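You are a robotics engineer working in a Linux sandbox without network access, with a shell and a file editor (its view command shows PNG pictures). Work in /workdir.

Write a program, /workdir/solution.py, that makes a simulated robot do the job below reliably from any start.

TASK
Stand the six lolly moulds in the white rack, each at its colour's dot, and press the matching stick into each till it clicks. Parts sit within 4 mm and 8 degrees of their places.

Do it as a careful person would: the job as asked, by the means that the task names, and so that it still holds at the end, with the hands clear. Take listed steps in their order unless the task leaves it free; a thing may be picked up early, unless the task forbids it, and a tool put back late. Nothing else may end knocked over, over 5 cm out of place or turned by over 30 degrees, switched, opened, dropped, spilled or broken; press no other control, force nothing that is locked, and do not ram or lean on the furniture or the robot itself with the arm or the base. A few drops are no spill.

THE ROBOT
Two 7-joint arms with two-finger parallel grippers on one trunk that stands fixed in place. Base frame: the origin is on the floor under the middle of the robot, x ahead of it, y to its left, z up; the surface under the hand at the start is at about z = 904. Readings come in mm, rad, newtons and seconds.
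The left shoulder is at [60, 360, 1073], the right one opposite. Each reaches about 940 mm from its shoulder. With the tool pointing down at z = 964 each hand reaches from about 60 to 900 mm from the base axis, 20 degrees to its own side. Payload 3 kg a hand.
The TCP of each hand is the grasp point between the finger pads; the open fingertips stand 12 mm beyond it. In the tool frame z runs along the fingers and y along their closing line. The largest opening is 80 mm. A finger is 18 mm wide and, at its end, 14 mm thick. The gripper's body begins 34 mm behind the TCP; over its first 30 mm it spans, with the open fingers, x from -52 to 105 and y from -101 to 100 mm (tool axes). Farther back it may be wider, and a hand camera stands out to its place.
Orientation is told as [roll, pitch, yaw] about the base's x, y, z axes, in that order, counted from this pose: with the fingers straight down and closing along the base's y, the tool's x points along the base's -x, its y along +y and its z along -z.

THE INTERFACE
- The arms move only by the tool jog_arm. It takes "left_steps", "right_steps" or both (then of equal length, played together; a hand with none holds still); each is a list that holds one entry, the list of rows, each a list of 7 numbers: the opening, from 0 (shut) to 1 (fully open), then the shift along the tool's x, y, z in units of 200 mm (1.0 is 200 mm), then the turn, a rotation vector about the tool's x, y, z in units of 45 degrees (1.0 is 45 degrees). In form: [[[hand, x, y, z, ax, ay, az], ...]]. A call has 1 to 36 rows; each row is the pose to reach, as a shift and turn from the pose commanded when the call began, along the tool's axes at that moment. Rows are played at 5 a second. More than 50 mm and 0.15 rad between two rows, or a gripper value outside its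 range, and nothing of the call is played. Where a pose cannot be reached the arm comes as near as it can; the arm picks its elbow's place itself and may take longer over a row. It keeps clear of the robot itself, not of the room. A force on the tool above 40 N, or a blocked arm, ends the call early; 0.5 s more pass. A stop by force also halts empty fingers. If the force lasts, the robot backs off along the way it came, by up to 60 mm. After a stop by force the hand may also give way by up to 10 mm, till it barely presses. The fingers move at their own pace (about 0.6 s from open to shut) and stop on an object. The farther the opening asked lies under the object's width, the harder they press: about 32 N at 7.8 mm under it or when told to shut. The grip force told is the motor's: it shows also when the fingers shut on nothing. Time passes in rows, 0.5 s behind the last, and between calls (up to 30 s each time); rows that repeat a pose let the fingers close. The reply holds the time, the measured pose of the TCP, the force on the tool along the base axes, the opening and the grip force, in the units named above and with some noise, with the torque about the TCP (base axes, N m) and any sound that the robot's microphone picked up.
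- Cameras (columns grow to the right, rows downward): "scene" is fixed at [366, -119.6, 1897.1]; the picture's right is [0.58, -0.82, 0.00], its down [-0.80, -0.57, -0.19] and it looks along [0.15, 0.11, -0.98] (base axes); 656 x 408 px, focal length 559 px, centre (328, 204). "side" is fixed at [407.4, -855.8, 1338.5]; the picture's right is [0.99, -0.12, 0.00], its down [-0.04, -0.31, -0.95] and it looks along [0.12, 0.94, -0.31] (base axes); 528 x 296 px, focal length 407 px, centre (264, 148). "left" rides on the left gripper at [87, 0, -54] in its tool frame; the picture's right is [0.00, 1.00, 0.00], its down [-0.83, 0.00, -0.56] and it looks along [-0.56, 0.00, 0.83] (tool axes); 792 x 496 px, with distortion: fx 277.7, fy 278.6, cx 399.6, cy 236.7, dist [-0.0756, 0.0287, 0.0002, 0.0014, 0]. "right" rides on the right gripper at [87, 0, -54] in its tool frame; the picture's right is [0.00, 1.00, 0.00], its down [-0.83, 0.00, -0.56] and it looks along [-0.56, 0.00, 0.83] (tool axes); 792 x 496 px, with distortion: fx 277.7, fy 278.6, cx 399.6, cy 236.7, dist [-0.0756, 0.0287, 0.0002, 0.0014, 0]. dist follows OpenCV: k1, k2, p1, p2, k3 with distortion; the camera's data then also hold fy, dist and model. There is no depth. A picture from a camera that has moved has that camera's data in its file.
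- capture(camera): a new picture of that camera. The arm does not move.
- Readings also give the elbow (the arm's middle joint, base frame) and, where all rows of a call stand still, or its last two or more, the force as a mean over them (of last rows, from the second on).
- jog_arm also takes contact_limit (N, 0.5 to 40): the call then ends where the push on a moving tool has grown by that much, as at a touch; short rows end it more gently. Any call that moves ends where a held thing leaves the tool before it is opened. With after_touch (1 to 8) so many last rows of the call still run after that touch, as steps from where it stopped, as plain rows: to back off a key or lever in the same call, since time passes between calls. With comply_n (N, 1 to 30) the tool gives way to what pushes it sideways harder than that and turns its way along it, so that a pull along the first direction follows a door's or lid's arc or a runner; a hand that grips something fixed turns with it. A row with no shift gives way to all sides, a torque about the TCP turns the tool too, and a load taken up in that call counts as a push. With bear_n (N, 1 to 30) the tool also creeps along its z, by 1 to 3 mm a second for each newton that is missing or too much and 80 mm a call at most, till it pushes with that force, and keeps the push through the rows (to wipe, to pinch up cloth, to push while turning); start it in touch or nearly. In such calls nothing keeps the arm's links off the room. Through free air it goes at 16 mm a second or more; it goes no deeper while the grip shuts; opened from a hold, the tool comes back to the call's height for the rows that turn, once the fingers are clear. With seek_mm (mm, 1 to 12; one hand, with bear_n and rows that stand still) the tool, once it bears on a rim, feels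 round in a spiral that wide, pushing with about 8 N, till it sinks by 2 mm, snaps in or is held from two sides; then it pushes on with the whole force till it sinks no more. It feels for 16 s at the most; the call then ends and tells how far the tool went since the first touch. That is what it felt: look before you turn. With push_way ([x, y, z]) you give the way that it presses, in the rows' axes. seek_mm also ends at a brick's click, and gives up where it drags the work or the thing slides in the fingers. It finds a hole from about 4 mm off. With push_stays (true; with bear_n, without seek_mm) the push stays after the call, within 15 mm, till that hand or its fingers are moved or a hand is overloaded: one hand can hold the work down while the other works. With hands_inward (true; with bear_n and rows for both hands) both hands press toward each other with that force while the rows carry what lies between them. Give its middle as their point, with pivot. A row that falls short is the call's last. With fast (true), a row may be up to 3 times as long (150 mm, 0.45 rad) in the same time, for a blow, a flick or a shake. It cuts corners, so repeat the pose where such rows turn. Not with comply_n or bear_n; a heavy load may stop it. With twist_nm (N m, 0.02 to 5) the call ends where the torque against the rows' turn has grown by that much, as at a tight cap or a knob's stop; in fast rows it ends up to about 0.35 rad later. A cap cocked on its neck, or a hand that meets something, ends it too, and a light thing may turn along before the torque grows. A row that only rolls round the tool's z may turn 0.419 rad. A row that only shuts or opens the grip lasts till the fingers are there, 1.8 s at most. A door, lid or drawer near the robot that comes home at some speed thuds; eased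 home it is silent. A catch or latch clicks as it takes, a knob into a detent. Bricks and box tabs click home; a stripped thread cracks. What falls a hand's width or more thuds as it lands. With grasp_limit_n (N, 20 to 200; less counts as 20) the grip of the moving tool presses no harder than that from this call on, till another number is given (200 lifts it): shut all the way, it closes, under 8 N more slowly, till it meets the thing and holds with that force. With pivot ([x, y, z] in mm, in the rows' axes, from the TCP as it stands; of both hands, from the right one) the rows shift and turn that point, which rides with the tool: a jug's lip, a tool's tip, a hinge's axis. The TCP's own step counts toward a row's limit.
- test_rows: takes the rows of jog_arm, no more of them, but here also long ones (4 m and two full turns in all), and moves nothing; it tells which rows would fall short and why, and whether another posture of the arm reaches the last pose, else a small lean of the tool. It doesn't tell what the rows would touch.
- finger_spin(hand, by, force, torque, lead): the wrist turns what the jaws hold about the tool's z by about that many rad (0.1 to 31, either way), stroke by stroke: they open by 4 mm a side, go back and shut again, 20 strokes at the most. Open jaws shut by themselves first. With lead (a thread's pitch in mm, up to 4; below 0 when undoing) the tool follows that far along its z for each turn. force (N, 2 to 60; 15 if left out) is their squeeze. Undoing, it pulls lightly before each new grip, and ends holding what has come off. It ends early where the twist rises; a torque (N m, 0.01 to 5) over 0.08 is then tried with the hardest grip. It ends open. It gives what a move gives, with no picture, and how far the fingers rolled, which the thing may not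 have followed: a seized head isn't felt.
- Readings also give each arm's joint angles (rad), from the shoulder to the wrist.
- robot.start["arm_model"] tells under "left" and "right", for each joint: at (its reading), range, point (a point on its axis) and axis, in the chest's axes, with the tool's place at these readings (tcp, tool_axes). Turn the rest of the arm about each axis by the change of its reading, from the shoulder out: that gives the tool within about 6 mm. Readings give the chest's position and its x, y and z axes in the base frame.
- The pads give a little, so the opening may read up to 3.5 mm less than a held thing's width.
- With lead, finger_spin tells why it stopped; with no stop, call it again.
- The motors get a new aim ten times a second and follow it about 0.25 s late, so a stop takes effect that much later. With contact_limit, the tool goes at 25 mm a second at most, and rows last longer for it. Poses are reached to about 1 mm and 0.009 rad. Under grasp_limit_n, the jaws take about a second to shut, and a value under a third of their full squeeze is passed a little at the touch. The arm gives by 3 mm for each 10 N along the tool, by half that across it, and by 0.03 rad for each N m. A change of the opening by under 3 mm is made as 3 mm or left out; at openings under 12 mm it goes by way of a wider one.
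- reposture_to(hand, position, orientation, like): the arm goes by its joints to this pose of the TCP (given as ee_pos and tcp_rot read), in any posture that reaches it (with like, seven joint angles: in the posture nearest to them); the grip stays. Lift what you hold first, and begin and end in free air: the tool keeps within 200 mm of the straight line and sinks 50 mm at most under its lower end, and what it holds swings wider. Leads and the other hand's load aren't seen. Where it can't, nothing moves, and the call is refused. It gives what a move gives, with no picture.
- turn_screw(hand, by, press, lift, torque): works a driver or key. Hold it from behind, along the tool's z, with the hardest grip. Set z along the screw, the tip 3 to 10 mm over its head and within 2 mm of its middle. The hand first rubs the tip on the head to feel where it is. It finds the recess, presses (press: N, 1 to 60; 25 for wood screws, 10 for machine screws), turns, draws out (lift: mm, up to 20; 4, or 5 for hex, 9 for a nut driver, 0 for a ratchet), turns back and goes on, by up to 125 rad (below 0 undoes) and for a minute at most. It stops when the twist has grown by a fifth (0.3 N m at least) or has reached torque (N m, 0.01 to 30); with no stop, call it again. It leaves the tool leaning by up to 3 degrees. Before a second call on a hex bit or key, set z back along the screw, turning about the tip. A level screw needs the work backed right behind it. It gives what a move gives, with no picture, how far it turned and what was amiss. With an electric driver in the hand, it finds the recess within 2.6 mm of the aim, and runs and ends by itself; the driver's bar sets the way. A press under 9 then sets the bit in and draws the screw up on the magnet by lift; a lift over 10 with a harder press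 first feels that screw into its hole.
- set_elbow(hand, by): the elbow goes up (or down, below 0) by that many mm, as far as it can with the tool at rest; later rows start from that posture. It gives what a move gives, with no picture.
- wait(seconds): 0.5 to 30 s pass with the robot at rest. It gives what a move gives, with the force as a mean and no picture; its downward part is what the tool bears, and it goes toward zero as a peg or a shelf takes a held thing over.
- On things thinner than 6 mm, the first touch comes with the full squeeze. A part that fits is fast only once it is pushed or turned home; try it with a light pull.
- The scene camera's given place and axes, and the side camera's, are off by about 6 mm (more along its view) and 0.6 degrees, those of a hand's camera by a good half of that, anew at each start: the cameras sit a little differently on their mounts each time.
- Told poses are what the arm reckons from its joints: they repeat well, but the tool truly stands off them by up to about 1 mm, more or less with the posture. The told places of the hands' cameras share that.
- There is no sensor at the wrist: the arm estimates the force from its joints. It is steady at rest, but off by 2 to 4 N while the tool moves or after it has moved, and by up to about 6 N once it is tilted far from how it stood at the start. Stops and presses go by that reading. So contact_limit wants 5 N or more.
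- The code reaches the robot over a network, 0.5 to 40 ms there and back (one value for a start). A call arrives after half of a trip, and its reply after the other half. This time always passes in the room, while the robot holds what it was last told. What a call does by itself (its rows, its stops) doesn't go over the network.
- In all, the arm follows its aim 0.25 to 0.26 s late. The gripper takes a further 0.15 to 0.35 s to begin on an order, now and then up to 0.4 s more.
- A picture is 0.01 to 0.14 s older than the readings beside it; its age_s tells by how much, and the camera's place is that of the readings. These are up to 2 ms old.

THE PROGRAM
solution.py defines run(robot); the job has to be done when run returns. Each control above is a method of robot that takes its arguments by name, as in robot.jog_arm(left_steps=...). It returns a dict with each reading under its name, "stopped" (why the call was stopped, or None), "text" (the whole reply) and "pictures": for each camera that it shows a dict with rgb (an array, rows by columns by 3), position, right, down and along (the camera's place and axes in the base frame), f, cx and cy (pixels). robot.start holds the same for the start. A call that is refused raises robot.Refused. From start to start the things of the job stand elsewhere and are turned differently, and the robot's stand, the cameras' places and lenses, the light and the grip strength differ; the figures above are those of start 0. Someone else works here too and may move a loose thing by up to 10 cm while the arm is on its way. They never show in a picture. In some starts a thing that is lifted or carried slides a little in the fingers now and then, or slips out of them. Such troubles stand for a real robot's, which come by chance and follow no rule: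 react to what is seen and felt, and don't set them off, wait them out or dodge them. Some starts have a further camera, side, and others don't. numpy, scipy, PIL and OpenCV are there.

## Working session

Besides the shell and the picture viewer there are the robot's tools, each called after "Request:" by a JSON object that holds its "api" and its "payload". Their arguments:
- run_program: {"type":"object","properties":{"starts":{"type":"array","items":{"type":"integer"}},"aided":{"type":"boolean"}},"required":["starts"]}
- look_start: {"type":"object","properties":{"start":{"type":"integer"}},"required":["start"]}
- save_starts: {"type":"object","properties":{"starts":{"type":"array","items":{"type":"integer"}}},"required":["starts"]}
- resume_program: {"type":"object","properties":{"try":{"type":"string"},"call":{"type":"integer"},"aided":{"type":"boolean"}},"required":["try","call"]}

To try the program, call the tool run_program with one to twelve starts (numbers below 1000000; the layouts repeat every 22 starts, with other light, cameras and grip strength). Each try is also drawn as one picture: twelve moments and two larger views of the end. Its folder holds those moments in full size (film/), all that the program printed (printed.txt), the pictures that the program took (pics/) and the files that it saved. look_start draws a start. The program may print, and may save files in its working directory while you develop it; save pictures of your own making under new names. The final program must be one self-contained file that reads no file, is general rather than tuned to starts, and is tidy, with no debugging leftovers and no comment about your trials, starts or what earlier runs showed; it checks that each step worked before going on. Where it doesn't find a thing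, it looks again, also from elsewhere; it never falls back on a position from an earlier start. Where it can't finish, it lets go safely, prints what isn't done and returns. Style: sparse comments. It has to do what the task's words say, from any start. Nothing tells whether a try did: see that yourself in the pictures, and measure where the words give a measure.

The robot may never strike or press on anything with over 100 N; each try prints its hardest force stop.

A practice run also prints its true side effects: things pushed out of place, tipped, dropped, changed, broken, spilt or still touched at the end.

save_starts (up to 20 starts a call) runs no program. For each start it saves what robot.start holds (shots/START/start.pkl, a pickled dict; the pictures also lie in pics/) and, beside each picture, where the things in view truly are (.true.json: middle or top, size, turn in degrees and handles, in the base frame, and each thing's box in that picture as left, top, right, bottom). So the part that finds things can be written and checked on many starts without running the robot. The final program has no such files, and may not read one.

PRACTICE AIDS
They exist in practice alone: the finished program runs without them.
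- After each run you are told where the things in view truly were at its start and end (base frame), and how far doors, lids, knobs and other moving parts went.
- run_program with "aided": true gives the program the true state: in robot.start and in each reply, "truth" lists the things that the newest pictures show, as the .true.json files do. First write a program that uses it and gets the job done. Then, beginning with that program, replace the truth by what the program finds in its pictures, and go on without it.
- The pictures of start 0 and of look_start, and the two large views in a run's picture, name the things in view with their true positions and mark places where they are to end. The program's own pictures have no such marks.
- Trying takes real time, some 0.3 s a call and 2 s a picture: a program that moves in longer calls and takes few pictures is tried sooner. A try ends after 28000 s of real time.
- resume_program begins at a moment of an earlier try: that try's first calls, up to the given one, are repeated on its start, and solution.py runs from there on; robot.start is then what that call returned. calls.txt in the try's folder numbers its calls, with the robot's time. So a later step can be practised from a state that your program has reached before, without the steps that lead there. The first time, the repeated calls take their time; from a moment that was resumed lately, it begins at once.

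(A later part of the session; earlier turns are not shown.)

Request:
{"api": "run_program", "payload": {"starts": [2000,2001,2002,2003,2004,2005,2006,2007,2008,2009,2010]}}

```text
start 2000: the program ran to its end; ended at 557 s after 250 calls; force stops 0; side effects: none; picture: runs/033_start2000/film.png
truly, at the start (base frame, mm): red lolly mould middle [763.0, -72.0, 954.0], turned -90.0 degrees; orange lolly mould middle [775.0, -290.0, 914.0], turned 169.0 degrees; yellow lolly mould middle [763.0, 90.0, 954.0], turned -90.0 degrees; green lolly mould middle [729.0, -160.0, 954.0], turned -83.0 degrees; blue lolly mould middle [763.0, -18.0, 954.0], turned -90.0 degrees; purple lolly mould middle [763.0, 36.0, 954.0], turned -90.0 degrees; red lolly stick middle [534.0, -126.0, 965.0], turned -90.0 degrees; orange lolly stick middle [500.0, 95.0, 951.0], turned 87.0 degrees; yellow lolly stick middle [460.0, -345.0, 927.0], turned 70.0 degrees; green lolly stick middle [534.0, 36.0, 965.0], turned -90.0 degrees; blue lolly stick middle [339.0, -16.0, 919.0], turned 48.0 degrees; purple lolly stick middle [586.0, -44.0, 929.0], turned -12.0 degrees; toaster lever middle [661.0, 280.0, 1030.0], slid to -0.0 (shut 0.0, open 76.0); kitchen scale tare button middle [519.0, -426.0, 923.0], slid to -0.0 (shut 0.0, open 2.0); toaster middle [692.0, 280.0, 999.0], turned -90.0 degrees; kitchen scale middle [610.0, -380.0, 913.0], turned -96.0 degrees
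truly, at the end (base frame, mm): red lolly mould middle [655.0, 90.0, 961.0], turned -90.0 degrees; orange lolly mould middle [656.0, 36.0, 961.0], turned 90.0 degrees; yellow lolly mould middle [654.0, -18.0, 961.0], turned -90.0 degrees; green lolly mould middle [654.0, -73.0, 961.0], turned -90.0 degrees; blue lolly mould middle [653.0, -126.0, 961.0], turned -90.0 degrees; purple lolly mould middle [654.0, -179.0, 961.0], turned -90.0 degrees; red lolly stick middle [655.0, 89.0, 999.0], turned -91.0 degrees; orange lolly stick middle [656.0, 36.0, 998.0], turned 89.0 degrees; yellow lolly stick middle [654.0, -18.0, 998.0], turned 90.0 degrees; green lolly stick middle [655.0, -72.0, 998.0], turned -91.0 degrees; blue lolly stick middle [653.0, -126.0, 998.0], turned 90.0 degrees; purple lolly stick middle [654.0, -179.0, 998.0], turned 89.0 degrees; kitchen scale tare button middle [519.0, -426.0, 923.0], slid to -0.0 (shut 0.0, open 2.0); mug middle [555.0, -550.0, 951.0], turned -110.0 degrees; kettle switch middle [573.0, 503.0, 942.0], turned to 0.0 degrees (shut 0.0, open 14.0); toaster cancel button middle [555.0, 310.0, 942.0], slid to -0.0 (shut 0.0, open 2.0)
truly, parts that move: toaster lever slides from 0 (shut) to 76 (open) mm: -0 at the start, -0 to -0 on the way, -0 at the end; kitchen scale tare button slides from 0 (shut) to 2 (open) mm: -0 at the start, -0 to -0 on the way, -0 at the end; toaster browning dial turns from 0 (shut) to 250 (open) degrees: 100 at the start, 100 to 100 on the way, 100 at the end; dial turns from 0 (shut) to 355 (open) degrees: 0 at the start, 0 to 0 on the way, 0 at the end; kettle switch turns from 0 (shut) to 14 (open) degrees: 0 at the start, 0 to 0 on the way, 0 at the end; toaster cancel button slides from 0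 (shut) to 2 (open) mm: -0 at the start, -0 to -0 on the way, -0 at the end; top drawer slides from 0 (shut) to 475 (open) mm: 0 at the start, 0 to 0 on the way, 0 at the end; kettle lid turns from 0 (shut) to 82 (open) degrees: -0 at the start, -0 to -0 on the way, -0 at the end
All six moulds stand in the rack with their sticks in.

start 2001: the program ran to its end; ended at 569 s after 260 calls; force stops 0; side effects: none; picture: runs/033_start2001/film.png
truly, at the start (base frame, mm): red lolly mould middle [713.0, -72.0, 954.0], turned -90.0 degrees; orange lolly mould middle [699.0, -291.0, 914.0], turned -175.0 degrees; yellow lolly mould middle [754.0, 51.0, 944.0], turned -108.0 degrees; green lolly mould middle [713.0, -126.0, 954.0], turned -90.0 degrees; blue lolly mould middle [713.0, -18.0, 954.0], turned -90.0 degrees; purple lolly mould middle [713.0, 36.0, 954.0], turned -90.0 degrees; red lolly stick middle [484.0, -126.0, 965.0], turned -90.0 degrees; orange lolly stick middle [379.0, 260.0, 927.0], turned -42.0 degrees; yellow lolly stick middle [272.0, -220.0, 927.0], turned -156.0 degrees; green lolly stick middle [484.0, 36.0, 965.0], turned -90.0 degrees; blue lolly stick middle [484.0, -72.0, 965.0], turned -90.0 degrees; purple lolly stick middle [484.0, -18.0, 965.0], turned -90.0 degrees; toaster lever middle [611.0, 280.0, 1030.0], slid to -0.0 (shut 0.0, open 76.0); toaster middle [642.0, 280.0, 999.0], turned -90.0 degrees; toaster browning dial middle [502.0, 250.0, 942.0], turned to 100.0 degrees (shut 0.0, open 250.0); toaster cancel button middle [505.0, 310.0, 942.0], slid to -0.0 (shut 0.0, open 2.0)
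truly, at the end (base frame, mm): red lolly mould middle [604.0, 87.0, 961.0], turned -90.0 degrees; orange lolly mould middle [605.0, 33.0, 961.0], turned -90.0 degrees; yellow lolly mould middle [603.0, -20.0, 961.0], turned -90.0 degrees; green lolly mould middle [604.0, -74.0, 961.0], turned -90.0 degrees; blue lolly mould middle [604.0, -129.0, 961.0], turned -90.0 degrees; purple lolly mould middle [604.0, -182.0, 961.0], turned -90.0 degrees; red lolly stick middle [604.0, 87.0, 999.0], turned -90.0 degrees; orange lolly stick middle [605.0, 33.0, 998.0], turned 90.0 degrees; yellow lolly stick middle [603.0, -21.0, 998.0], turned 90.0 degrees; green lolly stick middle [604.0, -74.0, 998.0], turned -90.0 degrees; blue lolly stick middle [604.0, -129.0, 998.0], turned -90.0 degrees; purple lolly stick middle [604.0, -183.0, 999.0], turned -90.0 degrees; kitchen scale tare button middle [469.0, -426.0, 923.0], slid to -0.0 (shut 0.0, open 2.0); kettle lid middle [621.0, 555.0, 1119.0], turned to -0.0 degrees (shut 0.0, open 82.0); mug middle [505.0, -550.0, 951.0], turned -110.0 degrees; kettle switch middle [523.0, 503.0, 942.0], turned to 0.0 degrees (shut 0.0, open 14.0)
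truly, parts that move: toaster lever slides from 0 (shut) to 76 (open) mm: -0 at the start, -0 to -0 on the way, -0 at the end; toaster browning dial turns from 0 (shut) to 250 (open) degrees: 100 at the start, 100 to 100 on the way, 100 at the end; toaster cancel button slides from 0 (shut) to 2 (open) mm: -0 at the start, -0 to -0 on the way, -0 at the end; kitchen scale tare button slides from 0 (shut) to 2 (open) mm: -0 at the start, -0 to -0 on the way, -0 at the end; dial turns from 0 (shut) to 355 (open) degrees: 0 at the start, 0 to 0 on the way, 0 at the end; kettle lid turns from 0 (shut) to 82 (open) degrees: -0 at the start, -0 to -0 on the way, -0 at the end; kettle switch turns from 0 (shut) to 14 (open) degrees: 0 at the start, 0 to 0 on the way, 0 at the end; top drawer slides from 0 (shut) to 475 (open) mm: 0 at the start, 0 to 0 on the way, 0 at the end
All six moulds stand in the rack with their sticks in.

start 2002: the program ran to its end; ended at 587 s after 262 calls; force stops 0; side effects: none; picture: runs/033_start2002/film.png
truly, at the start (base frame, mm): red lolly mould middle [713.0, -72.0, 954.0], turned -90.0 degrees; orange lolly mould middle [646.0, -247.0, 944.0], turned 146.0 degrees; yellow lolly mould middle [807.0, 76.0, 914.0], turned 103.0 degrees; green lolly mould middle [713.0, -126.0, 954.0], turned -90.0 degrees; blue lolly mould middle [713.0, -18.0, 954.0], turned -90.0 degrees; purple lolly mould middle [676.0, 48.0, 954.0], turned -66.0 degrees; red lolly stick middle [532.0, -149.0, 929.0], turned 15.0 degrees; orange lolly stick middle [531.0, 120.0, 929.0], turned 1.0 degrees; yellow lolly stick middle [447.0, -196.0, 951.0], turned -90.0 degrees; green lolly stick middle [484.0, 36.0, 965.0], turned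 -90.0 degrees; blue lolly stick middle [484.0, -72.0, 965.0], turned -90.0 degrees; purple lolly stick middle [484.0, -18.0, 965.0], turned -90.0 degrees; toaster lever middle [611.0, 280.0, 1030.0], slid to -0.0 (shut 0.0, open 76.0); toaster middle [642.0, 280.0, 999.0], turned -90.0 degrees; measuring jug middle [745.0, -420.0, 976.0], turned 90.0 degrees; toaster browning dial middle [502.0, 250.0, 942.0], turned to 100.0 degrees (shut 0.0, open 250.0)
truly, at the end (base frame, mm): red lolly mould middle [604.0, 89.0, 961.0], turned -90.0 degrees; orange lolly mould middle [604.0, 34.0, 961.0], turned -90.0 degrees; yellow lolly mould middle [604.0, -20.0, 961.0], turned -90.0 degrees; green lolly mould middle [604.0, -73.0, 961.0], turned -90.0 degrees; blue lolly mould middle [604.0, -128.0, 961.0], turned -90.0 degrees; purple lolly mould middle [604.0, -181.0, 961.0], turned -90.0 degrees; red lolly stick middle [604.0, 89.0, 998.0], turned 89.0 degrees; orange lolly stick middle [604.0, 34.0, 998.0], turned 89.0 degrees; yellow lolly stick middle [604.0, -19.0, 998.0], turned -90.0 degrees; green lolly stick middle [604.0, -74.0, 998.0], turned -90.0 degrees; blue lolly stick middle [604.0, -128.0, 998.0], turned -90.0 degrees; purple lolly stick middle [604.0, -182.0, 998.0], turned -90.0 degrees; kitchen scale tare button middle [469.0, -426.0, 923.0], slid to -0.0 (shut 0.0, open 2.0); mug middle [505.0, -550.0, 951.0], turned -110.0 degrees; kettle lid middle [621.0, 555.0, 1119.0], turned to -0.0 degrees (shut 0.0, open 82.0); kettle switch middle [523.0, 503.0, 942.0], turned to 0.0 degrees (shut 0.0, open 14.0)
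truly, parts that move: toaster lever slides from 0 (shut) to 76 (open) mm: -0 at the start, -0 to -0 on the way, -0 at the end; toaster browning dial turns from 0 (shut) to 250 (open) degrees: 100 at the start, 100 to 100 on the way, 100 at the end; kitchen scale tare button slides from 0 (shut) to 2 (open) mm: -0 at the start, -0 to -0 on the way, -0 at the end; dial turns from 0 (shut) to 355 (open) degrees: 0 at the start, 0 to 0 on the way, 0 at the end; kettle lid turns from 0 (shut) to 82 (open) degrees: -0 at the start, -0 to -0 on the way, -0 at the end; kettle switch turns from 0 (shut) to 14 (open) degrees: 0 at the start, 0 to 0 on the way, 0 at the end; toaster cancel button slides from 0 (shut) to 2 (open) mm: -0 at the start, -0 to -0 on the way, -0 at the end
All six moulds stand in the rack with their sticks in.

start 2003: the program did not end by itself; ended at 31 s after 20 calls; force stops 0; side effects: none; picture: runs/033_start2003/film.png
truly, at the start (base frame, mm): red lolly mould middle [763.0, -122.0, 954.0], turned -90.0 degrees; orange lolly mould middle [770.0, -336.0, 914.0], turned -1.0 degrees; yellow lolly mould middle [830.0, 114.0, 914.0], turned -42.0 degrees; green lolly mould middle [763.0, -176.0, 954.0], turned -90.0 degrees; blue lolly mould middle [763.0, -68.0, 954.0], turned -90.0 degrees; purple lolly mould middle [723.0, -1.0, 954.0], turned -79.0 degrees; red lolly stick middle [534.0, -176.0, 965.0], turned -90.0 degrees; orange lolly stick middle [538.0, 121.0, 927.0], turned -159.0 degrees; yellow lolly stick middle [534.0, -230.0, 965.0], turned -90.0 degrees; green lolly stick middle [534.0, -14.0, 965.0], turned -90.0 degrees; blue lolly stick middle [534.0, -122.0, 965.0], turned -90.0 degrees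; purple lolly stick middle [534.0, -68.0, 965.0], turned -90.0 degrees; toaster lever middle [661.0, 230.0, 1030.0], slid to -0.0 (shut 0.0, open 76.0); toaster middle [692.0, 230.0, 999.0], turned -90.0 degrees; kitchen scale middle [610.0, -430.0, 913.0], turned -96.0 degrees; toaster browning dial middle [552.0, 200.0, 942.0], turned to 100.0 degrees (shut 0.0, open 250.0)
truly, at the end (base frame, mm): red lolly mould middle [763.0, -122.0, 954.0], turned -90.0 degrees; orange lolly mould middle [770.0, -336.0, 914.0], turned -1.0 degrees; yellow lolly mould middle [830.0, 114.0, 914.0], turned -42.0 degrees; green lolly mould middle [763.0, -176.0, 954.0], turned -90.0 degrees; blue lolly mould middle [763.0, -68.0, 954.0], turned -90.0 degrees; purple lolly mould middle [723.0, -1.0, 954.0], turned -79.0 degrees; red lolly stick middle [534.0, -176.0, 965.0], turned -90.0 degrees; orange lolly stick middle [538.0, 121.0, 927.0], turned -159.0 degrees; yellow lolly stick middle [534.0, -230.0, 965.0], turned -90.0 degrees; green lolly stick middle [534.0, -14.0, 965.0], turned -90.0 degrees; blue lolly stick middle [534.0, -122.0, 965.0], turned -90.0 degrees; purple lolly stick middle [534.0, -68.0, 965.0], turned -90.0 degrees; teapot lid middle [906.0, -259.0, 1033.0], turned -80.0 degrees; teapot middle [905.0, -255.0, 963.0], turned -80.0 degrees; lolly rack middle [654.0, -95.0, 940.0], turned -90.0 degrees; drying board middle [650.0, -95.0, 936.0], turned -90.0 degrees
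truly, parts that move: toaster lever slides from 0 (shut) to 76 (open) mm: -0 at the start, -0 to -0 on the way, -0 at the end; toaster browning dial turns from 0 (shut) to 250 (open) degrees: 100 at the start, 100 to 100 on the way, 100 at the end; toaster cancel button slides from 0 (shut) to 2 (open) mm: -0 at the start, -0 to -0 on the way, -0 at the end; kitchen scale tare button slides from 0 (shut) to 2 (open) mm: -0 at the start, -0 to -0 on the way, -0 at the end; kettle switch turns from 0 (shut) to 14 (open) degrees: 0 at the start, 0 to 0 on the way, 0 at the end; kettle lid turns from 0 (shut) to 82 (open) degrees: -0 at the start, -0 to -0 on the way, -0 at the end

start 2004: the program ran to its end; ended at 686 s after 290 calls; force stops 0; side effects: none; picture: runs/033_start2004/film.png
truly, at the start (base frame, mm): red lolly mould middle [713.0, -72.0, 954.0], turned -90.0 degrees; orange lolly mould middle [713.0, -180.0, 954.0], turned -90.0 degrees; yellow lolly mould middle [713.0, 90.0, 954.0], turned -90.0 degrees; green lolly mould middle [713.0, -126.0, 954.0], turned -90.0 degrees; blue lolly mould middle [713.0, -18.0, 954.0], turned -90.0 degrees; purple lolly mould middle [713.0, 36.0, 954.0], turned -90.0 degrees; red lolly stick middle [525.0, -126.0, 929.0], turned -174.0 degrees; orange lolly stick middle [522.0, 123.0, 929.0], turned -123.0 degrees; yellow lolly stick middle [441.0, -196.0, 951.0], turned -165.0 degrees; green lolly stick middle [528.0, 37.0, 929.0], turned 176.0 degrees; blue lolly stick middle [484.0, -72.0, 965.0], turned -90.0 degrees; purple lolly stick middle [484.0, -18.0, 965.0], turned -90.0 degrees; toaster lever middle [611.0, 280.0, 1030.0], slid to -0.0 (shut 0.0, open 76.0); toaster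 browning dial middle [502.0, 250.0, 942.0], turned to 100.0 degrees (shut 0.0, open 250.0); toaster middle [642.0, 280.0, 999.0], turned -90.0 degrees; kitchen scale middle [560.0, -380.0, 913.0], turned -96.0 degrees
truly, at the end (base frame, mm): red lolly mould middle [603.0, 90.0, 961.0], turned -90.0 degrees; orange lolly mould middle [604.0, 36.0, 961.0], turned -90.0 degrees; yellow lolly mould middle [603.0, -17.0, 961.0], turned -89.0 degrees; green lolly mould middle [603.0, -71.0, 961.0], turned -90.0 degrees; blue lolly mould middle [604.0, -126.0, 961.0], turned -90.0 degrees; purple lolly mould middle [604.0, -180.0, 961.0], turned -90.0 degrees; red lolly stick middle [603.0, 90.0, 998.0], turned 90.0 degrees; orange lolly stick middle [604.0, 35.0, 998.0], turned 90.0 degrees; yellow lolly stick middle [603.0, -16.0, 999.0], turned -90.0 degrees; green lolly stick middle [603.0, -72.0, 998.0], turned 90.0 degrees; blue lolly stick middle [604.0, -126.0, 998.0], turned -90.0 degrees; purple lolly stick middle [604.0, -180.0, 998.0], turned -90.0 degrees; kitchen scale tare button middle [469.0, -426.0, 923.0], slid to -0.0 (shut 0.0, open 2.0); kettle lid middle [621.0, 554.0, 1119.0], turned to -0.0 degrees (shut 0.0, open 82.0); kettle switch middle [524.0, 502.0, 942.0], turned to 0.0 degrees (shut 0.0, open 14.0); mug middle [505.0, -550.0, 951.0], turned -110.0 degrees
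truly, parts that move: toaster lever slides from 0 (shut) to 76 (open) mm: -0 at the start, -0 to -0 on the way, -0 at the end; toaster browning dial turns from 0 (shut) to 250 (open) degrees: 100 at the start, 100 to 100 on the way, 100 at the end; kitchen scale tare button slides from 0 (shut) to 2 (open) mm: -0 at the start, -0 to -0 on the way, -0 at the end; dial turns from 0 (shut) to 355 (open) degrees: 0 at the start, 0 to 0 on the way, 0 at the end; kettle lid turns from 0 (shut) to 82 (open) degrees: -0 at the start, -0 to -0 on the way, -0 at the end; kettle switch turns from 0 (shut) to 14 (open) degrees: 0 at the start, 0 to 0 on the way, 0 at the end; toaster cancel button slides from 0 (shut) to 2 (open) mm: -0 at the start, -0 to -0 on the way, -0 at the end
Looking again, since the left hand has lost its load.
All six moulds stand in the rack with their sticks in.

start 2005: the program ran to its end; ended at 484 s after 230 calls; force stops 0; side effects: none; picture: runs/033_start2005/film.png
truly, at the start (base frame, mm): red lolly mould middle [763.0, -22.0, 954.0], turned -90.0 degrees; orange lolly mould middle [711.0, -207.0, 944.0], turned -10.0 degrees; yellow lolly mould middle [763.0, 140.0, 954.0], turned -90.0 degrees; green lolly mould middle [763.0, -76.0, 954.0], turned -90.0 degrees; blue lolly mould middle [763.0, 32.0, 954.0], turned -90.0 degrees; purple lolly mould middle [763.0, 86.0, 954.0], turned -90.0 degrees; red lolly stick middle [534.0, -76.0, 965.0], turned -90.0 degrees; orange lolly stick middle [409.0, 269.0, 919.0], turned 132.0 degrees; yellow lolly stick middle [534.0, -130.0, 965.0], turned -90.0 degrees; green lolly stick middle [534.0, 86.0, 965.0], turned -90.0 degrees; blue lolly stick middle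 [534.0, -22.0, 965.0], turned -90.0 degrees; purple lolly stick middle [534.0, 32.0, 965.0], turned -90.0 degrees; toaster lever middle [661.0, 330.0, 1030.0], slid to -0.0 (shut 0.0, open 76.0); toaster browning dial middle [552.0, 300.0, 942.0], turned to 100.0 degrees (shut 0.0, open 250.0); toaster middle [692.0, 330.0, 999.0], turned -90.0 degrees; toaster cancel button middle [555.0, 360.0, 942.0], slid to -0.0 (shut 0.0, open 2.0)
truly, at the end (base frame, mm): red lolly mould middle [653.0, 141.0, 961.0], turned 90.0 degrees; orange lolly mould middle [654.0, 86.0, 961.0], turned 90.0 degrees; yellow lolly mould middle [654.0, 32.0, 961.0], turned -90.0 degrees; green lolly mould middle [654.0, -21.0, 961.0], turned -90.0 degrees; blue lolly mould middle [655.0, -75.0, 961.0], turned -90.0 degrees; purple lolly mould middle [653.0, -129.0, 961.0], turned -90.0 degrees; red lolly stick middle [653.0, 141.0, 998.0], turned -90.0 degrees; orange lolly stick middle [654.0, 85.0, 999.0], turned -90.0 degrees; yellow lolly stick middle [654.0, 31.0, 998.0], turned -90.0 degrees; green lolly stick middle [654.0, -21.0, 998.0], turned -90.0 degrees; blue lolly stick middle [655.0, -76.0, 999.0], turned -90.0 degrees; purple lolly stick middle [653.0, -129.0, 999.0], turned -90.0 degrees; kitchen scale tare button middle [519.0, -376.0, 923.0], slid to -0.0 (shut 0.0, open 2.0); mug middle [555.0, -500.0, 951.0], turned -110.0 degrees; toaster cancel button middle [555.0, 360.0, 942.0], slid to -0.0 (shut 0.0, open 2.0); toaster browning dial middle [552.0, 300.0, 942.0], turned to 100.0 degrees (shut 0.0, open 250.0)
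truly, parts that move: toaster lever slides from 0 (shut) to 76 (open) mm: -0 at the start, -0 to -0 on the way, -0 at the end; toaster browning dial turns from 0 (shut) to 250 (open) degrees: 100 at the start, 100 to 100 on the way, 100 at the end; toaster cancel button slides from 0 (shut) to 2 (open) mm: -0 at the start, -0 to -0 on the way, -0 at the end; dial turns from 0 (shut) to 355 (open) degrees: 0 at the start, 0 to 0 on the way, 0 at the end; kitchen scale tare button slides from 0 (shut) to 2 (open) mm: -0 at the start, -0 to -0 on the way, -0 at the end; kettle switch turns from 0 (shut) to 14 (open) degrees: 0 at the start, 0 to 0 on the way, 0 at the end; top drawer slides from 0 (shut) to 475 (open) mm: 0 at the start, 0 to 0 on the way, 0 at the end
All six moulds stand in the rack with their sticks in.

start 2006: the program ran to its end; ended at 830 s after 351 calls; force stops 0; side effects: none; picture: runs/033_start2006/film.png
truly, at the start (base frame, mm): red lolly mould middle [763.0, -22.0, 954.0], turned -90.0 degrees; orange lolly mould middle [742.0, -247.0, 914.0], turned -155.0 degrees; yellow lolly mould middle [872.0, 147.0, 914.0], turned 108.0 degrees; green lolly mould middle [763.0, -76.0, 954.0], turned -90.0 degrees; blue lolly mould middle [718.0, 26.0, 954.0], turned 76.0 degrees; purple lolly mould middle [726.0, 85.0, 954.0], turned -113.0 degrees; red lolly stick middle [583.0, -91.0, 929.0], turned -15.0 degrees; orange lolly stick middle [391.0, 213.0, 919.0], turned 114.0 degrees; yellow lolly stick middle [495.0, -183.0, 951.0], turned 22.0 degrees; green lolly stick middle [534.0, 86.0, 965.0], turned -90.0 degrees; blue lolly stick middle [534.0, -22.0, 965.0], turned -90.0 degrees; purple lolly stick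 middle [534.0, 32.0, 965.0], turned -90.0 degrees; toaster lever middle [661.0, 330.0, 1030.0], slid to -0.0 (shut 0.0, open 76.0); toaster middle [692.0, 330.0, 999.0], turned -90.0 degrees; toaster browning dial middle [552.0, 300.0, 942.0], turned to 100.0 degrees (shut 0.0, open 250.0); kitchen scale middle [610.0, -330.0, 913.0], turned -96.0 degrees
truly, at the end (base frame, mm): red lolly mould middle [654.0, 140.0, 961.0], turned 90.0 degrees; orange lolly mould middle [655.0, 87.0, 961.0], turned 90.0 degrees; yellow lolly mould middle [654.0, 33.0, 961.0], turned 90.0 degrees; green lolly mould middle [654.0, -21.0, 961.0], turned 91.0 degrees; blue lolly mould middle [655.0, -75.0, 961.0], turned 90.0 degrees; purple lolly mould middle [654.0, -129.0, 961.0], turned -90.0 degrees; red lolly stick middle [654.0, 139.0, 998.0], turned 90.0 degrees; orange lolly stick middle [655.0, 87.0, 999.0], turned -87.0 degrees; yellow lolly stick middle [654.0, 33.0, 999.0], turned 90.0 degrees; green lolly stick middle [654.0, -21.0, 999.0], turned -89.0 degrees; blue lolly stick middle [655.0, -76.0, 998.0], turned -90.0 degrees; purple lolly stick middle [654.0, -129.0, 998.0], turned -90.0 degrees; kitchen scale tare button middle [519.0, -376.0, 923.0], slid to -0.0 (shut 0.0, open 2.0); mug middle [555.0, -500.0, 951.0], turned -110.0 degrees; toaster cancel button middle [555.0, 360.0, 942.0], slid to -0.0 (shut 0.0, open 2.0); toaster browning dial middle [552.0, 300.0, 942.0], turned to 100.0 degrees (shut 0.0, open 250.0)
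truly, parts that move: toaster lever slides from 0 (shut) to 76 (open) mm: -0 at the start, -0 to -0 on the way, -0 at the end; toaster browning dial turns from 0 (shut) to 250 (open) degrees: 100 at the start, 100 to 100 on the way, 100 at the end; kitchen scale tare button slides from 0 (shut) to 2 (open) mm: -0 at the start, -0 to -0 on the way, -0 at the end; dial turns from 0 (shut) to 355 (open) degrees: 0 at the start, 0 to 0 on the way, 0 at the end; toaster cancel button slides from 0 (shut) to 2 (open) mm: -0 at the start, -0 to -0 on the way, -0 at the end; kettle switch turns from 0 (shut) to 14 (open) degrees: 0 at the start, 0 to 0 on the way, 0 at the end
Looking again, since the right hand has lost its load.
Looking again, since there is no free way to the yellow mould.
Looking again, since the orange stick did not click.
All six moulds stand in the rack with their sticks in.

start 2007: the program ran to its end; ended at 1248 s after 461 calls; force stops 0; side effects: none; picture: runs/033_start2007/film.png
truly, at the start (base frame, mm): red lolly mould middle [813.0, -172.0, 954.0], turned -90.0 degrees; orange lolly mould middle [841.0, -387.0, 922.0], turned -86.0 degrees; yellow lolly mould middle [878.0, 78.0, 914.0], turned 150.0 degrees; green lolly mould middle [813.0, -226.0, 954.0], turned -90.0 degrees; blue lolly mould middle [813.0, -118.0, 954.0], turned -90.0 degrees; purple lolly mould middle [907.0, -60.0, 922.0], turned 177.0 degrees; red lolly stick middle [632.0, -233.0, 929.0], turned 179.0 degrees; orange lolly stick middle [517.0, 72.0, 919.0], turned 128.0 degrees; yellow lolly stick middle [584.0, -280.0, 965.0], turned -90.0 degrees; green lolly stick middle [584.0, -64.0, 965.0], turned -90.0 degrees; blue lolly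 stick middle [584.0, -172.0, 965.0], turned -90.0 degrees; purple lolly stick middle [584.0, -118.0, 965.0], turned -90.0 degrees; toaster lever middle [711.0, 180.0, 1030.0], slid to -0.0 (shut 0.0, open 76.0); toaster middle [742.0, 180.0, 999.0], turned -90.0 degrees; toaster browning dial middle [602.0, 150.0, 942.0], turned to 100.0 degrees (shut 0.0, open 250.0); toaster cancel button middle [605.0, 210.0, 942.0], slid to -0.0 (shut 0.0, open 2.0)
truly, at the end (base frame, mm): red lolly mould middle [701.0, -14.0, 961.0], turned -90.0 degrees; orange lolly mould middle [701.0, -67.0, 961.0], turned 90.0 degrees; yellow lolly mould middle [913.0, 31.0, 914.0], turned 142.0 degrees; green lolly mould middle [701.0, -176.0, 961.0], turned 90.0 degrees; blue lolly mould middle [701.0, -230.0, 961.0], turned 91.0 degrees; purple lolly mould middle [701.0, -284.0, 961.0], turned -90.0 degrees; red lolly stick middle [701.0, -13.0, 998.0], turned 90.0 degrees; orange lolly stick middle [701.0, -66.0, 998.0], turned 90.0 degrees; yellow lolly stick middle [581.0, -283.0, 965.0], turned -90.0 degrees; green lolly stick middle [701.0, -176.0, 999.0], turned -90.0 degrees; blue lolly stick middle [701.0, -230.0, 998.0], turned -89.0 degrees; purple lolly stick middle [701.0, -283.0, 998.0], turned -90.0 degrees; kitchen scale tare button middle [569.0, -526.0, 923.0], slid to -0.0 (shut 0.0, open 2.0); kettle switch middle [623.0, 403.0, 942.0], turned to 0.0 degrees (shut 0.0, open 14.0); kettle lid middle [721.0, 455.0, 1119.0], turned to -0.0 degrees (shut 0.0, open 82.0); mug middle [605.0, -650.0, 951.0], turned -110.0 degrees
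truly, parts that move: toaster lever slides from 0 (shut) to 76 (open) mm: -0 at the start, -0 to -0 on the way, -0 at the end; toaster browning dial turns from 0 (shut) to 250 (open) degrees: 100 at the start, 100 to 100 on the way, 100 at the end; toaster cancel button slides from 0 (shut) to 2 (open) mm: -0 at the start, -0 to -0 on the way, -0 at the end; kitchen scale tare button slides from 0 (shut) to 2 (open) mm: -0 at the start, -0 to -0 on the way, -0 at the end; kettle switch turns from 0 (shut) to 14 (open) degrees: 0 at the start, 0 to 0 on the way, 0 at the end; kettle lid turns from 0 (shut) to 82 (open) degrees: -0 at the start, -0 to -0 on the way, -0 at the end; dial turns from 0 (shut) to 355 (open) degrees: 0 at the start, 0 to 0 on the way, 0 at the end
Looking again, since the left hand has lost its load.
Looking again, since the left hand has lost its load.
Looking again, since the fingers missed the yellow mould.
Looking again, since there is no free way to the yellow mould.
Looking again, since there is no free way to the yellow mould.
Looking again, since there is no free way to the yellow mould.
Not done: yellow mould, yellow stick.

start 2008: the program ran to its end; ended at 546 s after 250 calls; force stops 0; side effects: none; picture: runs/033_start2008/film.png
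truly, at the start (base frame, mm): red lolly mould middle [713.0, -122.0, 954.0], turned -90.0 degrees; orange lolly mould middle [718.0, -313.0, 944.0], turned 178.0 degrees; yellow lolly mould middle [713.0, 40.0, 954.0], turned -90.0 degrees; green lolly mould middle [713.0, -176.0, 954.0], turned -90.0 degrees; blue lolly mould middle [713.0, -68.0, 954.0], turned -90.0 degrees; purple lolly mould middle [713.0, -14.0, 954.0], turned -90.0 degrees; red lolly stick middle [484.0, -176.0, 965.0], turned -90.0 degrees; orange lolly stick middle [530.0, 28.0, 929.0], turned -151.0 degrees; yellow lolly stick middle [421.0, -323.0, 919.0], turned -26.0 degrees; green lolly stick middle [529.0, -39.0, 929.0], turned -167.0 degrees; blue lolly stick middle [484.0, -122.0, 965.0], turned -90.0 degrees; purple lolly stick middle [484.0, -68.0, 965.0], turned -90.0 degrees; toaster lever middle [611.0, 230.0, 1030.0], slid to -0.0 (shut 0.0, open 76.0); toaster middle [642.0, 230.0, 999.0], turned -90.0 degrees; kitchen scale middle [560.0, -430.0, 913.0], turned -96.0 degrees; kitchen scale tare button middle [469.0, -476.0, 923.0], slid to -0.0 (shut 0.0, open 2.0)
truly, at the end (base frame, mm): red lolly mould middle [605.0, 40.0, 961.0], turned -90.0 degrees; orange lolly mould middle [605.0, -14.0, 961.0], turned -90.0 degrees; yellow lolly mould middle [604.0, -68.0, 961.0], turned -90.0 degrees; green lolly mould middle [604.0, -122.0, 961.0], turned 90.0 degrees; blue lolly mould middle [605.0, -176.0, 961.0], turned -90.0 degrees; purple lolly mould middle [604.0, -231.0, 961.0], turned -90.0 degrees; red lolly stick middle [604.0, 39.0, 999.0], turned -89.0 degrees; orange lolly stick middle [605.0, -15.0, 998.0], turned 89.0 degrees; yellow lolly stick middle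 [604.0, -69.0, 998.0], turned 90.0 degrees; green lolly stick middle [604.0, -121.0, 998.0], turned 90.0 degrees; blue lolly stick middle [605.0, -176.0, 998.0], turned -90.0 degrees; purple lolly stick middle [604.0, -230.0, 998.0], turned -90.0 degrees; kitchen scale tare button middle [469.0, -476.0, 923.0], slid to -0.0 (shut 0.0, open 2.0); kettle lid middle [621.0, 505.0, 1119.0], turned to -0.0 degrees (shut 0.0, open 82.0); kettle switch middle [523.0, 453.0, 942.0], turned to 0.0 degrees (shut 0.0, open 14.0); mug middle [505.0, -600.0, 951.0], turned -110.0 degrees
truly, parts that move: toaster lever slides from 0 (shut) to 76 (open) mm: -0 at the start, -0 to -0 on the way, -0 at the end; kitchen scale tare button slides from 0 (shut) to 2 (open) mm: -0 at the start, -0 to -0 on the way, -0 at the end; toaster browning dial turns from 0 (shut) to 250 (open) degrees: 100 at the start, 100 to 100 on the way, 100 at the end; toaster cancel button slides from 0 (shut) to 2 (open) mm: -0 at the start, -0 to -0 on the way, -0 at the end; dial turns from 0 (shut) to 355 (open) degrees: 0 at the start, 0 to 0 on the way, 0 at the end; kettle lid turns from 0 (shut) to 82 (open) degrees: -0 at the start, -0 to -0 on the way, -0 at the end; kettle switch turns from 0 (shut) to 14 (open) degrees: 0 at the start, 0 to 0 on the way, 0 at the end
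All six moulds stand in the rack with their sticks in.

start 2009: the program ran to its end; ended at 773 s after 301 calls; force stops 0; side effects: none; picture: runs/033_start2009/film.png
truly, at the start (base frame, mm): red lolly mould middle [763.0, -122.0, 954.0], turned -90.0 degrees; orange lolly mould middle [763.0, -230.0, 954.0], turned -90.0 degrees; yellow lolly mould middle [727.0, 111.0, 948.0], turned -50.0 degrees; green lolly mould middle [763.0, -176.0, 954.0], turned -90.0 degrees; blue lolly mould middle [763.0, -68.0, 954.0], turned -90.0 degrees; purple lolly mould middle [763.0, -14.0, 954.0], turned -90.0 degrees; red lolly stick middle [353.0, -188.0, 919.0], turned -92.0 degrees; orange lolly stick middle [575.0, 69.0, 929.0], turned -6.0 degrees; yellow lolly stick middle [563.0, -297.0, 919.0], turned -37.0 degrees; green lolly stick middle [581.0, -17.0, 929.0], turned -8.0 degrees; blue lolly stick middle [534.0, -122.0, 965.0], turned -90.0 degrees; purple lolly stick middle [534.0, -68.0, 965.0], turned -90.0 degrees; toaster lever middle [661.0, 230.0, 1030.0], slid to -0.0 (shut 0.0, open 76.0); toaster browning dial middle [552.0, 200.0, 942.0], turned to 100.0 degrees (shut 0.0, open 250.0); toaster middle [692.0, 230.0, 999.0], turned -90.0 degrees; toaster cancel button middle [555.0, 260.0, 942.0], slid to -0.0 (shut 0.0, open 2.0)
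truly, at the end (base frame, mm): red lolly mould middle [653.0, 40.0, 961.0], turned -90.0 degrees; orange lolly mould middle [654.0, -15.0, 961.0], turned -90.0 degrees; yellow lolly mould middle [653.0, -68.0, 961.0], turned 90.0 degrees; green lolly mould middle [654.0, -122.0, 961.0], turned 90.0 degrees; blue lolly mould middle [653.0, -177.0, 961.0], turned -90.0 degrees; purple lolly mould middle [654.0, -230.0, 961.0], turned -90.0 degrees; red lolly stick middle [653.0, 40.0, 998.0], turned -91.0 degrees; orange lolly stick middle [654.0, -15.0, 998.0], turned 90.0 degrees; yellow lolly stick middle [653.0, -69.0, 998.0], turned 90.0 degrees; green lolly stick middle [654.0, -122.0, 998.0], turned 89.0 degrees; blue lolly stick middle [653.0, -177.0, 998.0], turned -90.0 degrees; purple lolly stick middle [654.0, -231.0, 998.0], turned -90.0 degrees; kitchen scale tare button middle [519.0, -476.0, 923.0], slid to -0.0 (shut 0.0, open 2.0); kettle switch middle [574.0, 452.0, 942.0], turned to 0.0 degrees (shut 0.0, open 14.0); kettle lid middle [671.0, 504.0, 1119.0], turned to -0.0 degrees (shut 0.0, open 82.0); mug middle [555.0, -600.0, 951.0], turned -110.0 degrees
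truly, parts that move: toaster lever slides from 0 (shut) to 76 (open) mm: -0 at the start, -0 to -0 on the way, -0 at the end; toaster browning dial turns from 0 (shut) to 250 (open) degrees: 100 at the start, 100 to 100 on the way, 100 at the end; toaster cancel button slides from 0 (shut) to 2 (open) mm: -0 at the start, -0 to -0 on the way, -0 at the end; kitchen scale tare button slides from 0 (shut) to 2 (open) mm: -0 at the start, -0 to -0 on the way, -0 at the end; kettle switch turns from 0 (shut) to 14 (open) degrees: 0 at the start, 0 to 0 on the way, 0 at the end; kettle lid turns from 0 (shut) to 82 (open) degrees: -0 at the start, -0 to -0 on the way, -0 at the end; dial turns from 0 (shut) to 355 (open) degrees: 0 at the start, 0 to 0 on the way, 0 at the end
Looking again, since the fingers met something on the way to the yellow stick.
All six moulds stand in the rack with their sticks in.

start 2010: the program ran to its end; ended at 428 s after 222 calls; force stops 0; side effects: none; picture: runs/033_start2010/film.png
truly, at the start (base frame, mm): red lolly mould middle [671.0, -116.0, 954.0], turned 85.0 degrees; orange lolly mould middle [679.0, -231.0, 954.0], turned -105.0 degrees; yellow lolly mould middle [668.0, 42.0, 954.0], turned -92.0 degrees; green lolly mould middle [713.0, -176.0, 954.0], turned -90.0 degrees; blue lolly mould middle [713.0, -68.0, 954.0], turned -90.0 degrees; purple lolly mould middle [713.0, -14.0, 954.0], turned -90.0 degrees; red lolly stick middle [484.0, -176.0, 965.0], turned -90.0 degrees; orange lolly stick middle [510.0, 108.0, 919.0], turned -150.0 degrees; yellow lolly stick middle [441.0, -262.0, 951.0], turned -178.0 degrees; green lolly stick middle [484.0, -14.0, 965.0], turned -90.0 degrees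; blue lolly stick middle [484.0, -122.0, 965.0], turned -90.0 degrees; purple lolly stick middle [484.0, -68.0, 965.0], turned -90.0 degrees; toaster lever middle [611.0, 230.0, 1030.0], slid to -0.0 (shut 0.0, open 76.0); toaster browning dial middle [502.0, 200.0, 942.0], turned to 100.0 degrees (shut 0.0, open 250.0); toaster middle [642.0, 230.0, 999.0], turned -90.0 degrees; toaster cancel button middle [505.0, 260.0, 942.0], slid to -0.0 (shut 0.0, open 2.0)
truly, at the end (base frame, mm): red lolly mould middle [605.0, 39.0, 961.0], turned 90.0 degrees; orange lolly mould middle [603.0, -15.0, 961.0], turned -89.0 degrees; yellow lolly mould middle [604.0, -69.0, 961.0], turned -91.0 degrees; green lolly mould middle [604.0, -123.0, 961.0], turned 91.0 degrees; blue lolly mould middle [604.0, -177.0, 961.0], turned -90.0 degrees; purple lolly mould middle [605.0, -230.0, 961.0], turned -90.0 degrees; red lolly stick middle [604.0, 39.0, 998.0], turned -90.0 degrees; orange lolly stick middle [603.0, -16.0, 998.0], turned 90.0 degrees; yellow lolly stick middle [604.0, -69.0, 998.0], turned 89.0 degrees; green lolly stick middle [604.0, -123.0, 998.0], turned -90.0 degrees; blue lolly stick middle [604.0, -177.0, 998.0], turned -90.0 degrees; purple lolly stick middle [605.0, -231.0, 998.0], turned -90.0 degrees; kitchen scale tare button middle [469.0, -476.0, 923.0], slid to -0.0 (shut 0.0, open 2.0); kettle lid middle [621.0, 504.0, 1119.0], turned to -0.0 degrees (shut 0.0, open 82.0); kettle switch middle [524.0, 452.0, 942.0], turned to 0.0 degrees (shut 0.0, open 14.0); mug middle [505.0, -600.0, 951.0], turned -110.0 degrees
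truly, parts that move: toaster lever slides from 0 (shut) to 76 (open) mm: -0 at the start, -0 to -0 on the way, -0 at the end; toaster browning dial turns from 0 (shut) to 250 (open) degrees: 100 at the start, 100 to 100 on the way, 100 at the end; toaster cancel button slides from 0 (shut) to 2 (open) mm: -0 at the start, -0 to -0 on the way, -0 at the end; dial turns from 0 (shut) to 355 (open) degrees: 0 at the start, 0 to 0 on the way, 0 at the end; kitchen scale tare button slides from 0 (shut) to 2 (open) mm: -0 at the start, -0 to -0 on the way, -0 at the end; kettle lid turns from 0 (shut) to 82 (open) degrees: -0 at the start, -0 to -0 on the way, -0 at the end; kettle switch turns from 0 (shut) to 14 (open) degrees: 0 at the start, 0 to 0 on the way, 0 at the end
All six moulds stand in the rack with their sticks in.
```

```bash
cd /workdir; ls runs/033_start2003; tail -30 runs/033_start2003/printed.txt; cat runs/033_start2003/calls.txt | cut -c1-200 | tail -5
```

```text
calls.txt
film
film.png
pics
printed.txt
solution.py
16 25.1 s capture
17 27.7 s jog_arm
18 27.7 s capture
19 31.0 s jog_arm
20 31.1 s capture
```

```bash
cd /workdir; ls runs/033_start2007; ls runs/033_start2007/pics | wc -l; head -c 1500 runs/033_start2007/calls.txt
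```

```text
calls.txt
film
film.png
pics
printed.txt
solution.py
298
1 3.0 s jog_arm
2 6.3 s jog_arm
3 6.4 s capture
4 9.8 s jog_arm
5 9.8 s capture
6 12.3 s jog_arm
7 12.4 s capture
8 14.2 s reposture_to
9 16.7 s jog_arm
10 16.8 s capture
11 19.9 s jog_arm
12 20.0 s capture
13 22.1 s jog_arm
14 22.2 s capture
15 24.7 s jog_arm
16 24.8 s capture
17 27.4 s jog_arm
18 27.4 s capture
19 30.8 s jog_arm
20 30.9 s capture
21 62.5 s reposture_to
22 69.0 s jog_arm
23 69.0 s capture
24 72.3 s jog_arm
25 74.6 s jog_arm
26 75.8 s jog_arm
27 77.5 s jog_arm
28 81.9 s jog_arm
29 85.7 s jog_arm
30 85.7 s capture
31 88.7 s jog_arm
32 88.7 s capture
33 91.5 s jog_arm
34 91.5 s capture
35 94.1 s jog_arm
36 94.1 s capture
37 97.3 s jog_arm
38 97.3 s capture
39 98.9 s reposture_to
40 101.0 s jog_arm
41 101.1 s capture
42 103.7 s jog_arm
43 103.7 s capture
44 106.5 s jog_arm
45 106.5 s capture
46 109.5 s jog_arm
47 109.5 s capture
48 141.0 s reposture_to
49 143.6 s jog_arm
50 143.7 s capture
51 148.4 s jog_arm
52 150.8 s jog_arm
53 151.9 s jog_arm
54 154.0 s jog_arm
55 158.2 s jog_arm
56 162.0 s jog_arm
57 162.0 s capture
58 165.2 s jog_arm
59 165.2 s capture
60 168.2 s jog_arm
61 168.2 s capture
62 170.3 s reposture_to
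63 173.3 s jog_arm
64 173.3 s capture
65 174.8 s reposture_to
66 178.1 s jog_arm
67 178.1 s capture
68 180.3 s jog_arm
69 180.3 s capture
70 183.3 s jog_arm
71 183.3 s capture
72 186.4 s jog_arm
73 186.4 s capture
74 189.6 s jog_arm
75 189.6 s capture
76 221.3 s reposture_to
77 227.3 s jog_arm
78 227.3 s capture
79 229.8 s jog_arm
80 231.0 s jog_ar
```

```bash
cd /workdir; ls -la --time-style=full-iso runs/033_start2003 runs/033_start2003/pics | head -50; ls -ld --time-style=full-iso runs/033_*; dmesg 2>/dev/null | tail; cat /sys/fs/cgroup/memory.events /sys/fs/cgroup/memory.max /sys/fs/cgroup/memory.peak 2>/dev/null; free -m; cat dev/fake.py
```

```text
runs/033_start2003:
total 1740
drwxr-xr-x   4 agent agent    4096 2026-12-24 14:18:52.986454445 +0000 .
drwxr-xr-x 117 agent agent    4096 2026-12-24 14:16:58.242450252 +0000 ..
-rw-r--r--   1 agent agent     353 1970-01-01 00:00:00.000000000 +0000 calls.txt
drwxr-xr-x   2 agent agent    4096 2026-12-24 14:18:52.898454442 +0000 film
-rw-r--r--   1 agent agent 1666950 1970-01-01 00:00:00.000000000 +0000 film.png
drwxr-xr-x   2 agent agent    4096 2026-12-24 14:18:02.376435842 +0000 pics
-rw-r--r--   1 agent agent       0 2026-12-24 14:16:57.690932258 +0000 printed.txt
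-rw-r--r--   1 agent agent   92404 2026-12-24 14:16:57.050944626 +0000 solution.py

runs/033_start2003/pics:
total 6216
drwxr-xr-x 2 agent agent   4096 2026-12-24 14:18:02.376435842 +0000 .
drwxr-xr-x 4 agent agent   4096 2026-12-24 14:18:52.986454445 +0000 ..
-rw-r--r-- 1 agent agent    272 1970-01-01 00:00:00.000000000 +0000 000_left.json
-rw-r--r-- 1 agent agent 605856 1970-01-01 00:00:00.000000000 +0000 000_left.png
-rw-r--r-- 1 agent agent    273 1970-01-01 00:00:00.000000000 +0000 000_right.json
-rw-r--r-- 1 agent agent 449580 1970-01-01 00:00:00.000000000 +0000 000_right.png
-rw-r--r-- 1 agent agent    197 1970-01-01 00:00:00.000000000 +0000 000_scene.json
-rw-r--r-- 1 agent agent 413313 1970-01-01 00:00:00.000000000 +0000 000_scene.png
-rw-r--r-- 1 agent agent    198 1970-01-01 00:00:00.000000000 +0000 000_side.json
-rw-r--r-- 1 agent agent 229801 1970-01-01 00:00:00.000000000 +0000 000_side.png
-rw-r--r-- 1 agent agent    272 1970-01-01 00:00:00.000000000 +0000 004_left.json
-rw-r--r-- 1 agent agent 610706 1970-01-01 00:00:00.000000000 +0000 004_left.png
-rw-r--r-- 1 agent agent    271 1970-01-01 00:00:00.000000000 +0000 006_left.json
-rw-r--r-- 1 agent agent 595326 1970-01-01 00:00:00.000000000 +0000 006_left.png
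-rw-r--r-- 1 agent agent    274 1970-01-01 00:00:00.000000000 +0000 009_left.json
-rw-r--r-- 1 agent agent 618104 1970-01-01 00:00:00.000000000 +0000 009_left.png
-rw-r--r-- 1 agent agent    270 1970-01-01 00:00:00.000000000 +0000 012_left.json
-rw-r--r-- 1 agent agent 585793 1970-01-01 00:00:00.000000000 +0000 012_left.png
-rw-r--r-- 1 agent agent    197 1970-01-01 00:00:00.000000000 +0000 015_scene.json
-rw-r--r-- 1 agent agent 419291 1970-01-01 00:00:00.000000000 +0000 015_scene.png
-rw-r--r-- 1 agent agent    274 1970-01-01 00:00:00.000000000 +0000 017_right.json
-rw-r--r-- 1 agent agent 412848 1970-01-01 00:00:00.000000000 +0000 017_right.png
-rw-r--r-- 1 agent agent    274 1970-01-01 00:00:00.000000000 +0000 019_right.json
-rw-r--r-- 1 agent agent 465622 1970-01-01 00:00:00.000000000 +0000 019_right.png
-rw-r--r-- 1 agent agent    272 1970-01-01 00:00:00.000000000 +0000 022_right.json
-rw-r--r-- 1 agent agent 434826 1970-01-01 00:00:00.000000000 +0000 022_right.png
-rw-r--r-- 1 agent agent    272 1970-01-01 00:00:00.000000000 +0000 024_right.json
-rw-r--r-- 1 agent agent 437454 1970-01-01 00:00:00.000000000 +0000 024_right.png
drwxr-xr-x 4 agent agent 4096 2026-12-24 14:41:01.262502993 +0000 runs/033_start2000
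drwxr-xr-x 4 agent agent 4096 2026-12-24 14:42:51.498507022 +0000 runs/033_start2001
drwxr-xr-x 4 agent agent 4096 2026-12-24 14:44:28.470510566 +0000 runs/033_start2002
drwxr-xr-x 4 agent agent 4096 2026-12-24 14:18:52.986454445 +0000 runs/033_start2003
drwxr-xr-x 4 agent agent 4096 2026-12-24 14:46:34.346515167 +0000 runs/033_start2004
drwxr-xr-x 4 agent agent 4096 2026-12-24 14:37:19.086494872 +0000 runs/033_start2005
drwxr-xr-x 4 agent agent 4096 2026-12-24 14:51:39.306526313 +0000 runs/033_start2006
drwxr-xr-x 4 agent agent 4096 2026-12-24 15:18:07.982584378 +0000 runs/033_start2007
drwxr-xr-x 4 agent agent 4096 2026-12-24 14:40:50.358502594 +0000 runs/033_start2008
drwxr-xr-x 4 agent agent 4096 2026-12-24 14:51:11.030525279 +0000 runs/033_start2009
drwxr-xr-x 4 agent agent 4096 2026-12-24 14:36:16.306492578 +0000 runs/033_start2010
               total        used        free      shared  buff/cache   available
Mem:            3984         336        3662          13         217        3648
Swap:              0           0           0
"""Kinematic stand-in for the robot (no physics)."""
import sys,pickle,numpy as np
sys.path.insert(0,'/workdir/dev')
import lib as L
from scipy.spatial.transform import Rotation
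class Fake:
    class Refused(Exception): pass
    def __init__(s,n):
        s.start=pickle.load(open(f'/workdir/shots/{n}/start.pkl','rb')); s.state=dict(s.start)
        chest=L.pose(s.start['chest position'],np.transpose(s.start['chest axes']))
        s.arms={h:L.Arm(s.start['arm_model'][h],chest) for h in L.HANDS}
        s.q={h:np.array(s.start[h+'_joint angles']) for h in L.HANDS}; s.t=0; s.calls=0
    def jog_arm(s,left_steps=None,right_steps=None,**kw):
        for h,rows in (('left',left_steps),('right',right_steps)):
            if rows is None: continue
            rows=np.array(rows[0]); assert 1<=len(rows)<=36
            a=s.arms[h]; T0=a.forward(s.q[h])
            P=T0@L.pose(rows[:,1:4]*200,L.turn(rows[:,4:]*np.pi/4))
            PP=np.concatenate([T0[None],P]); d,w=L.apart(PP[:-1],PP[1:]); assert d.max()<50 and w.max()<.15,(d,w)
            fine=np.concatenate([L.blend(A,B,[.5,1]) for A,B in zip(PP[:-1],PP[1:])])
            q,c=a.track(s.q[h],fine); s.q[h]=q[-1]; T=a.forward(q[-1])
            s.state[h+'_ee_pos']=T[:3,3].tolist(); s.state[h+'_tcp_rot']=Rotation.from_matrix(T[:3,:3]@L.TOOL_DOWN).as_euler('xyz').tolist()
            s.state[h+'_joint angles']=q[-1].tolist(); s.state[h+'_finger_gap']=rows[-1,0]*80
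            s.t+=len(rows)*.2+.5; s.calls+=1
        s.state['time']=s.t; s.state['stopped']=None
        return dict(s.state)
    def capture(s,camera): return {'pictures':{camera:s.start['pictures'][camera]}}
```

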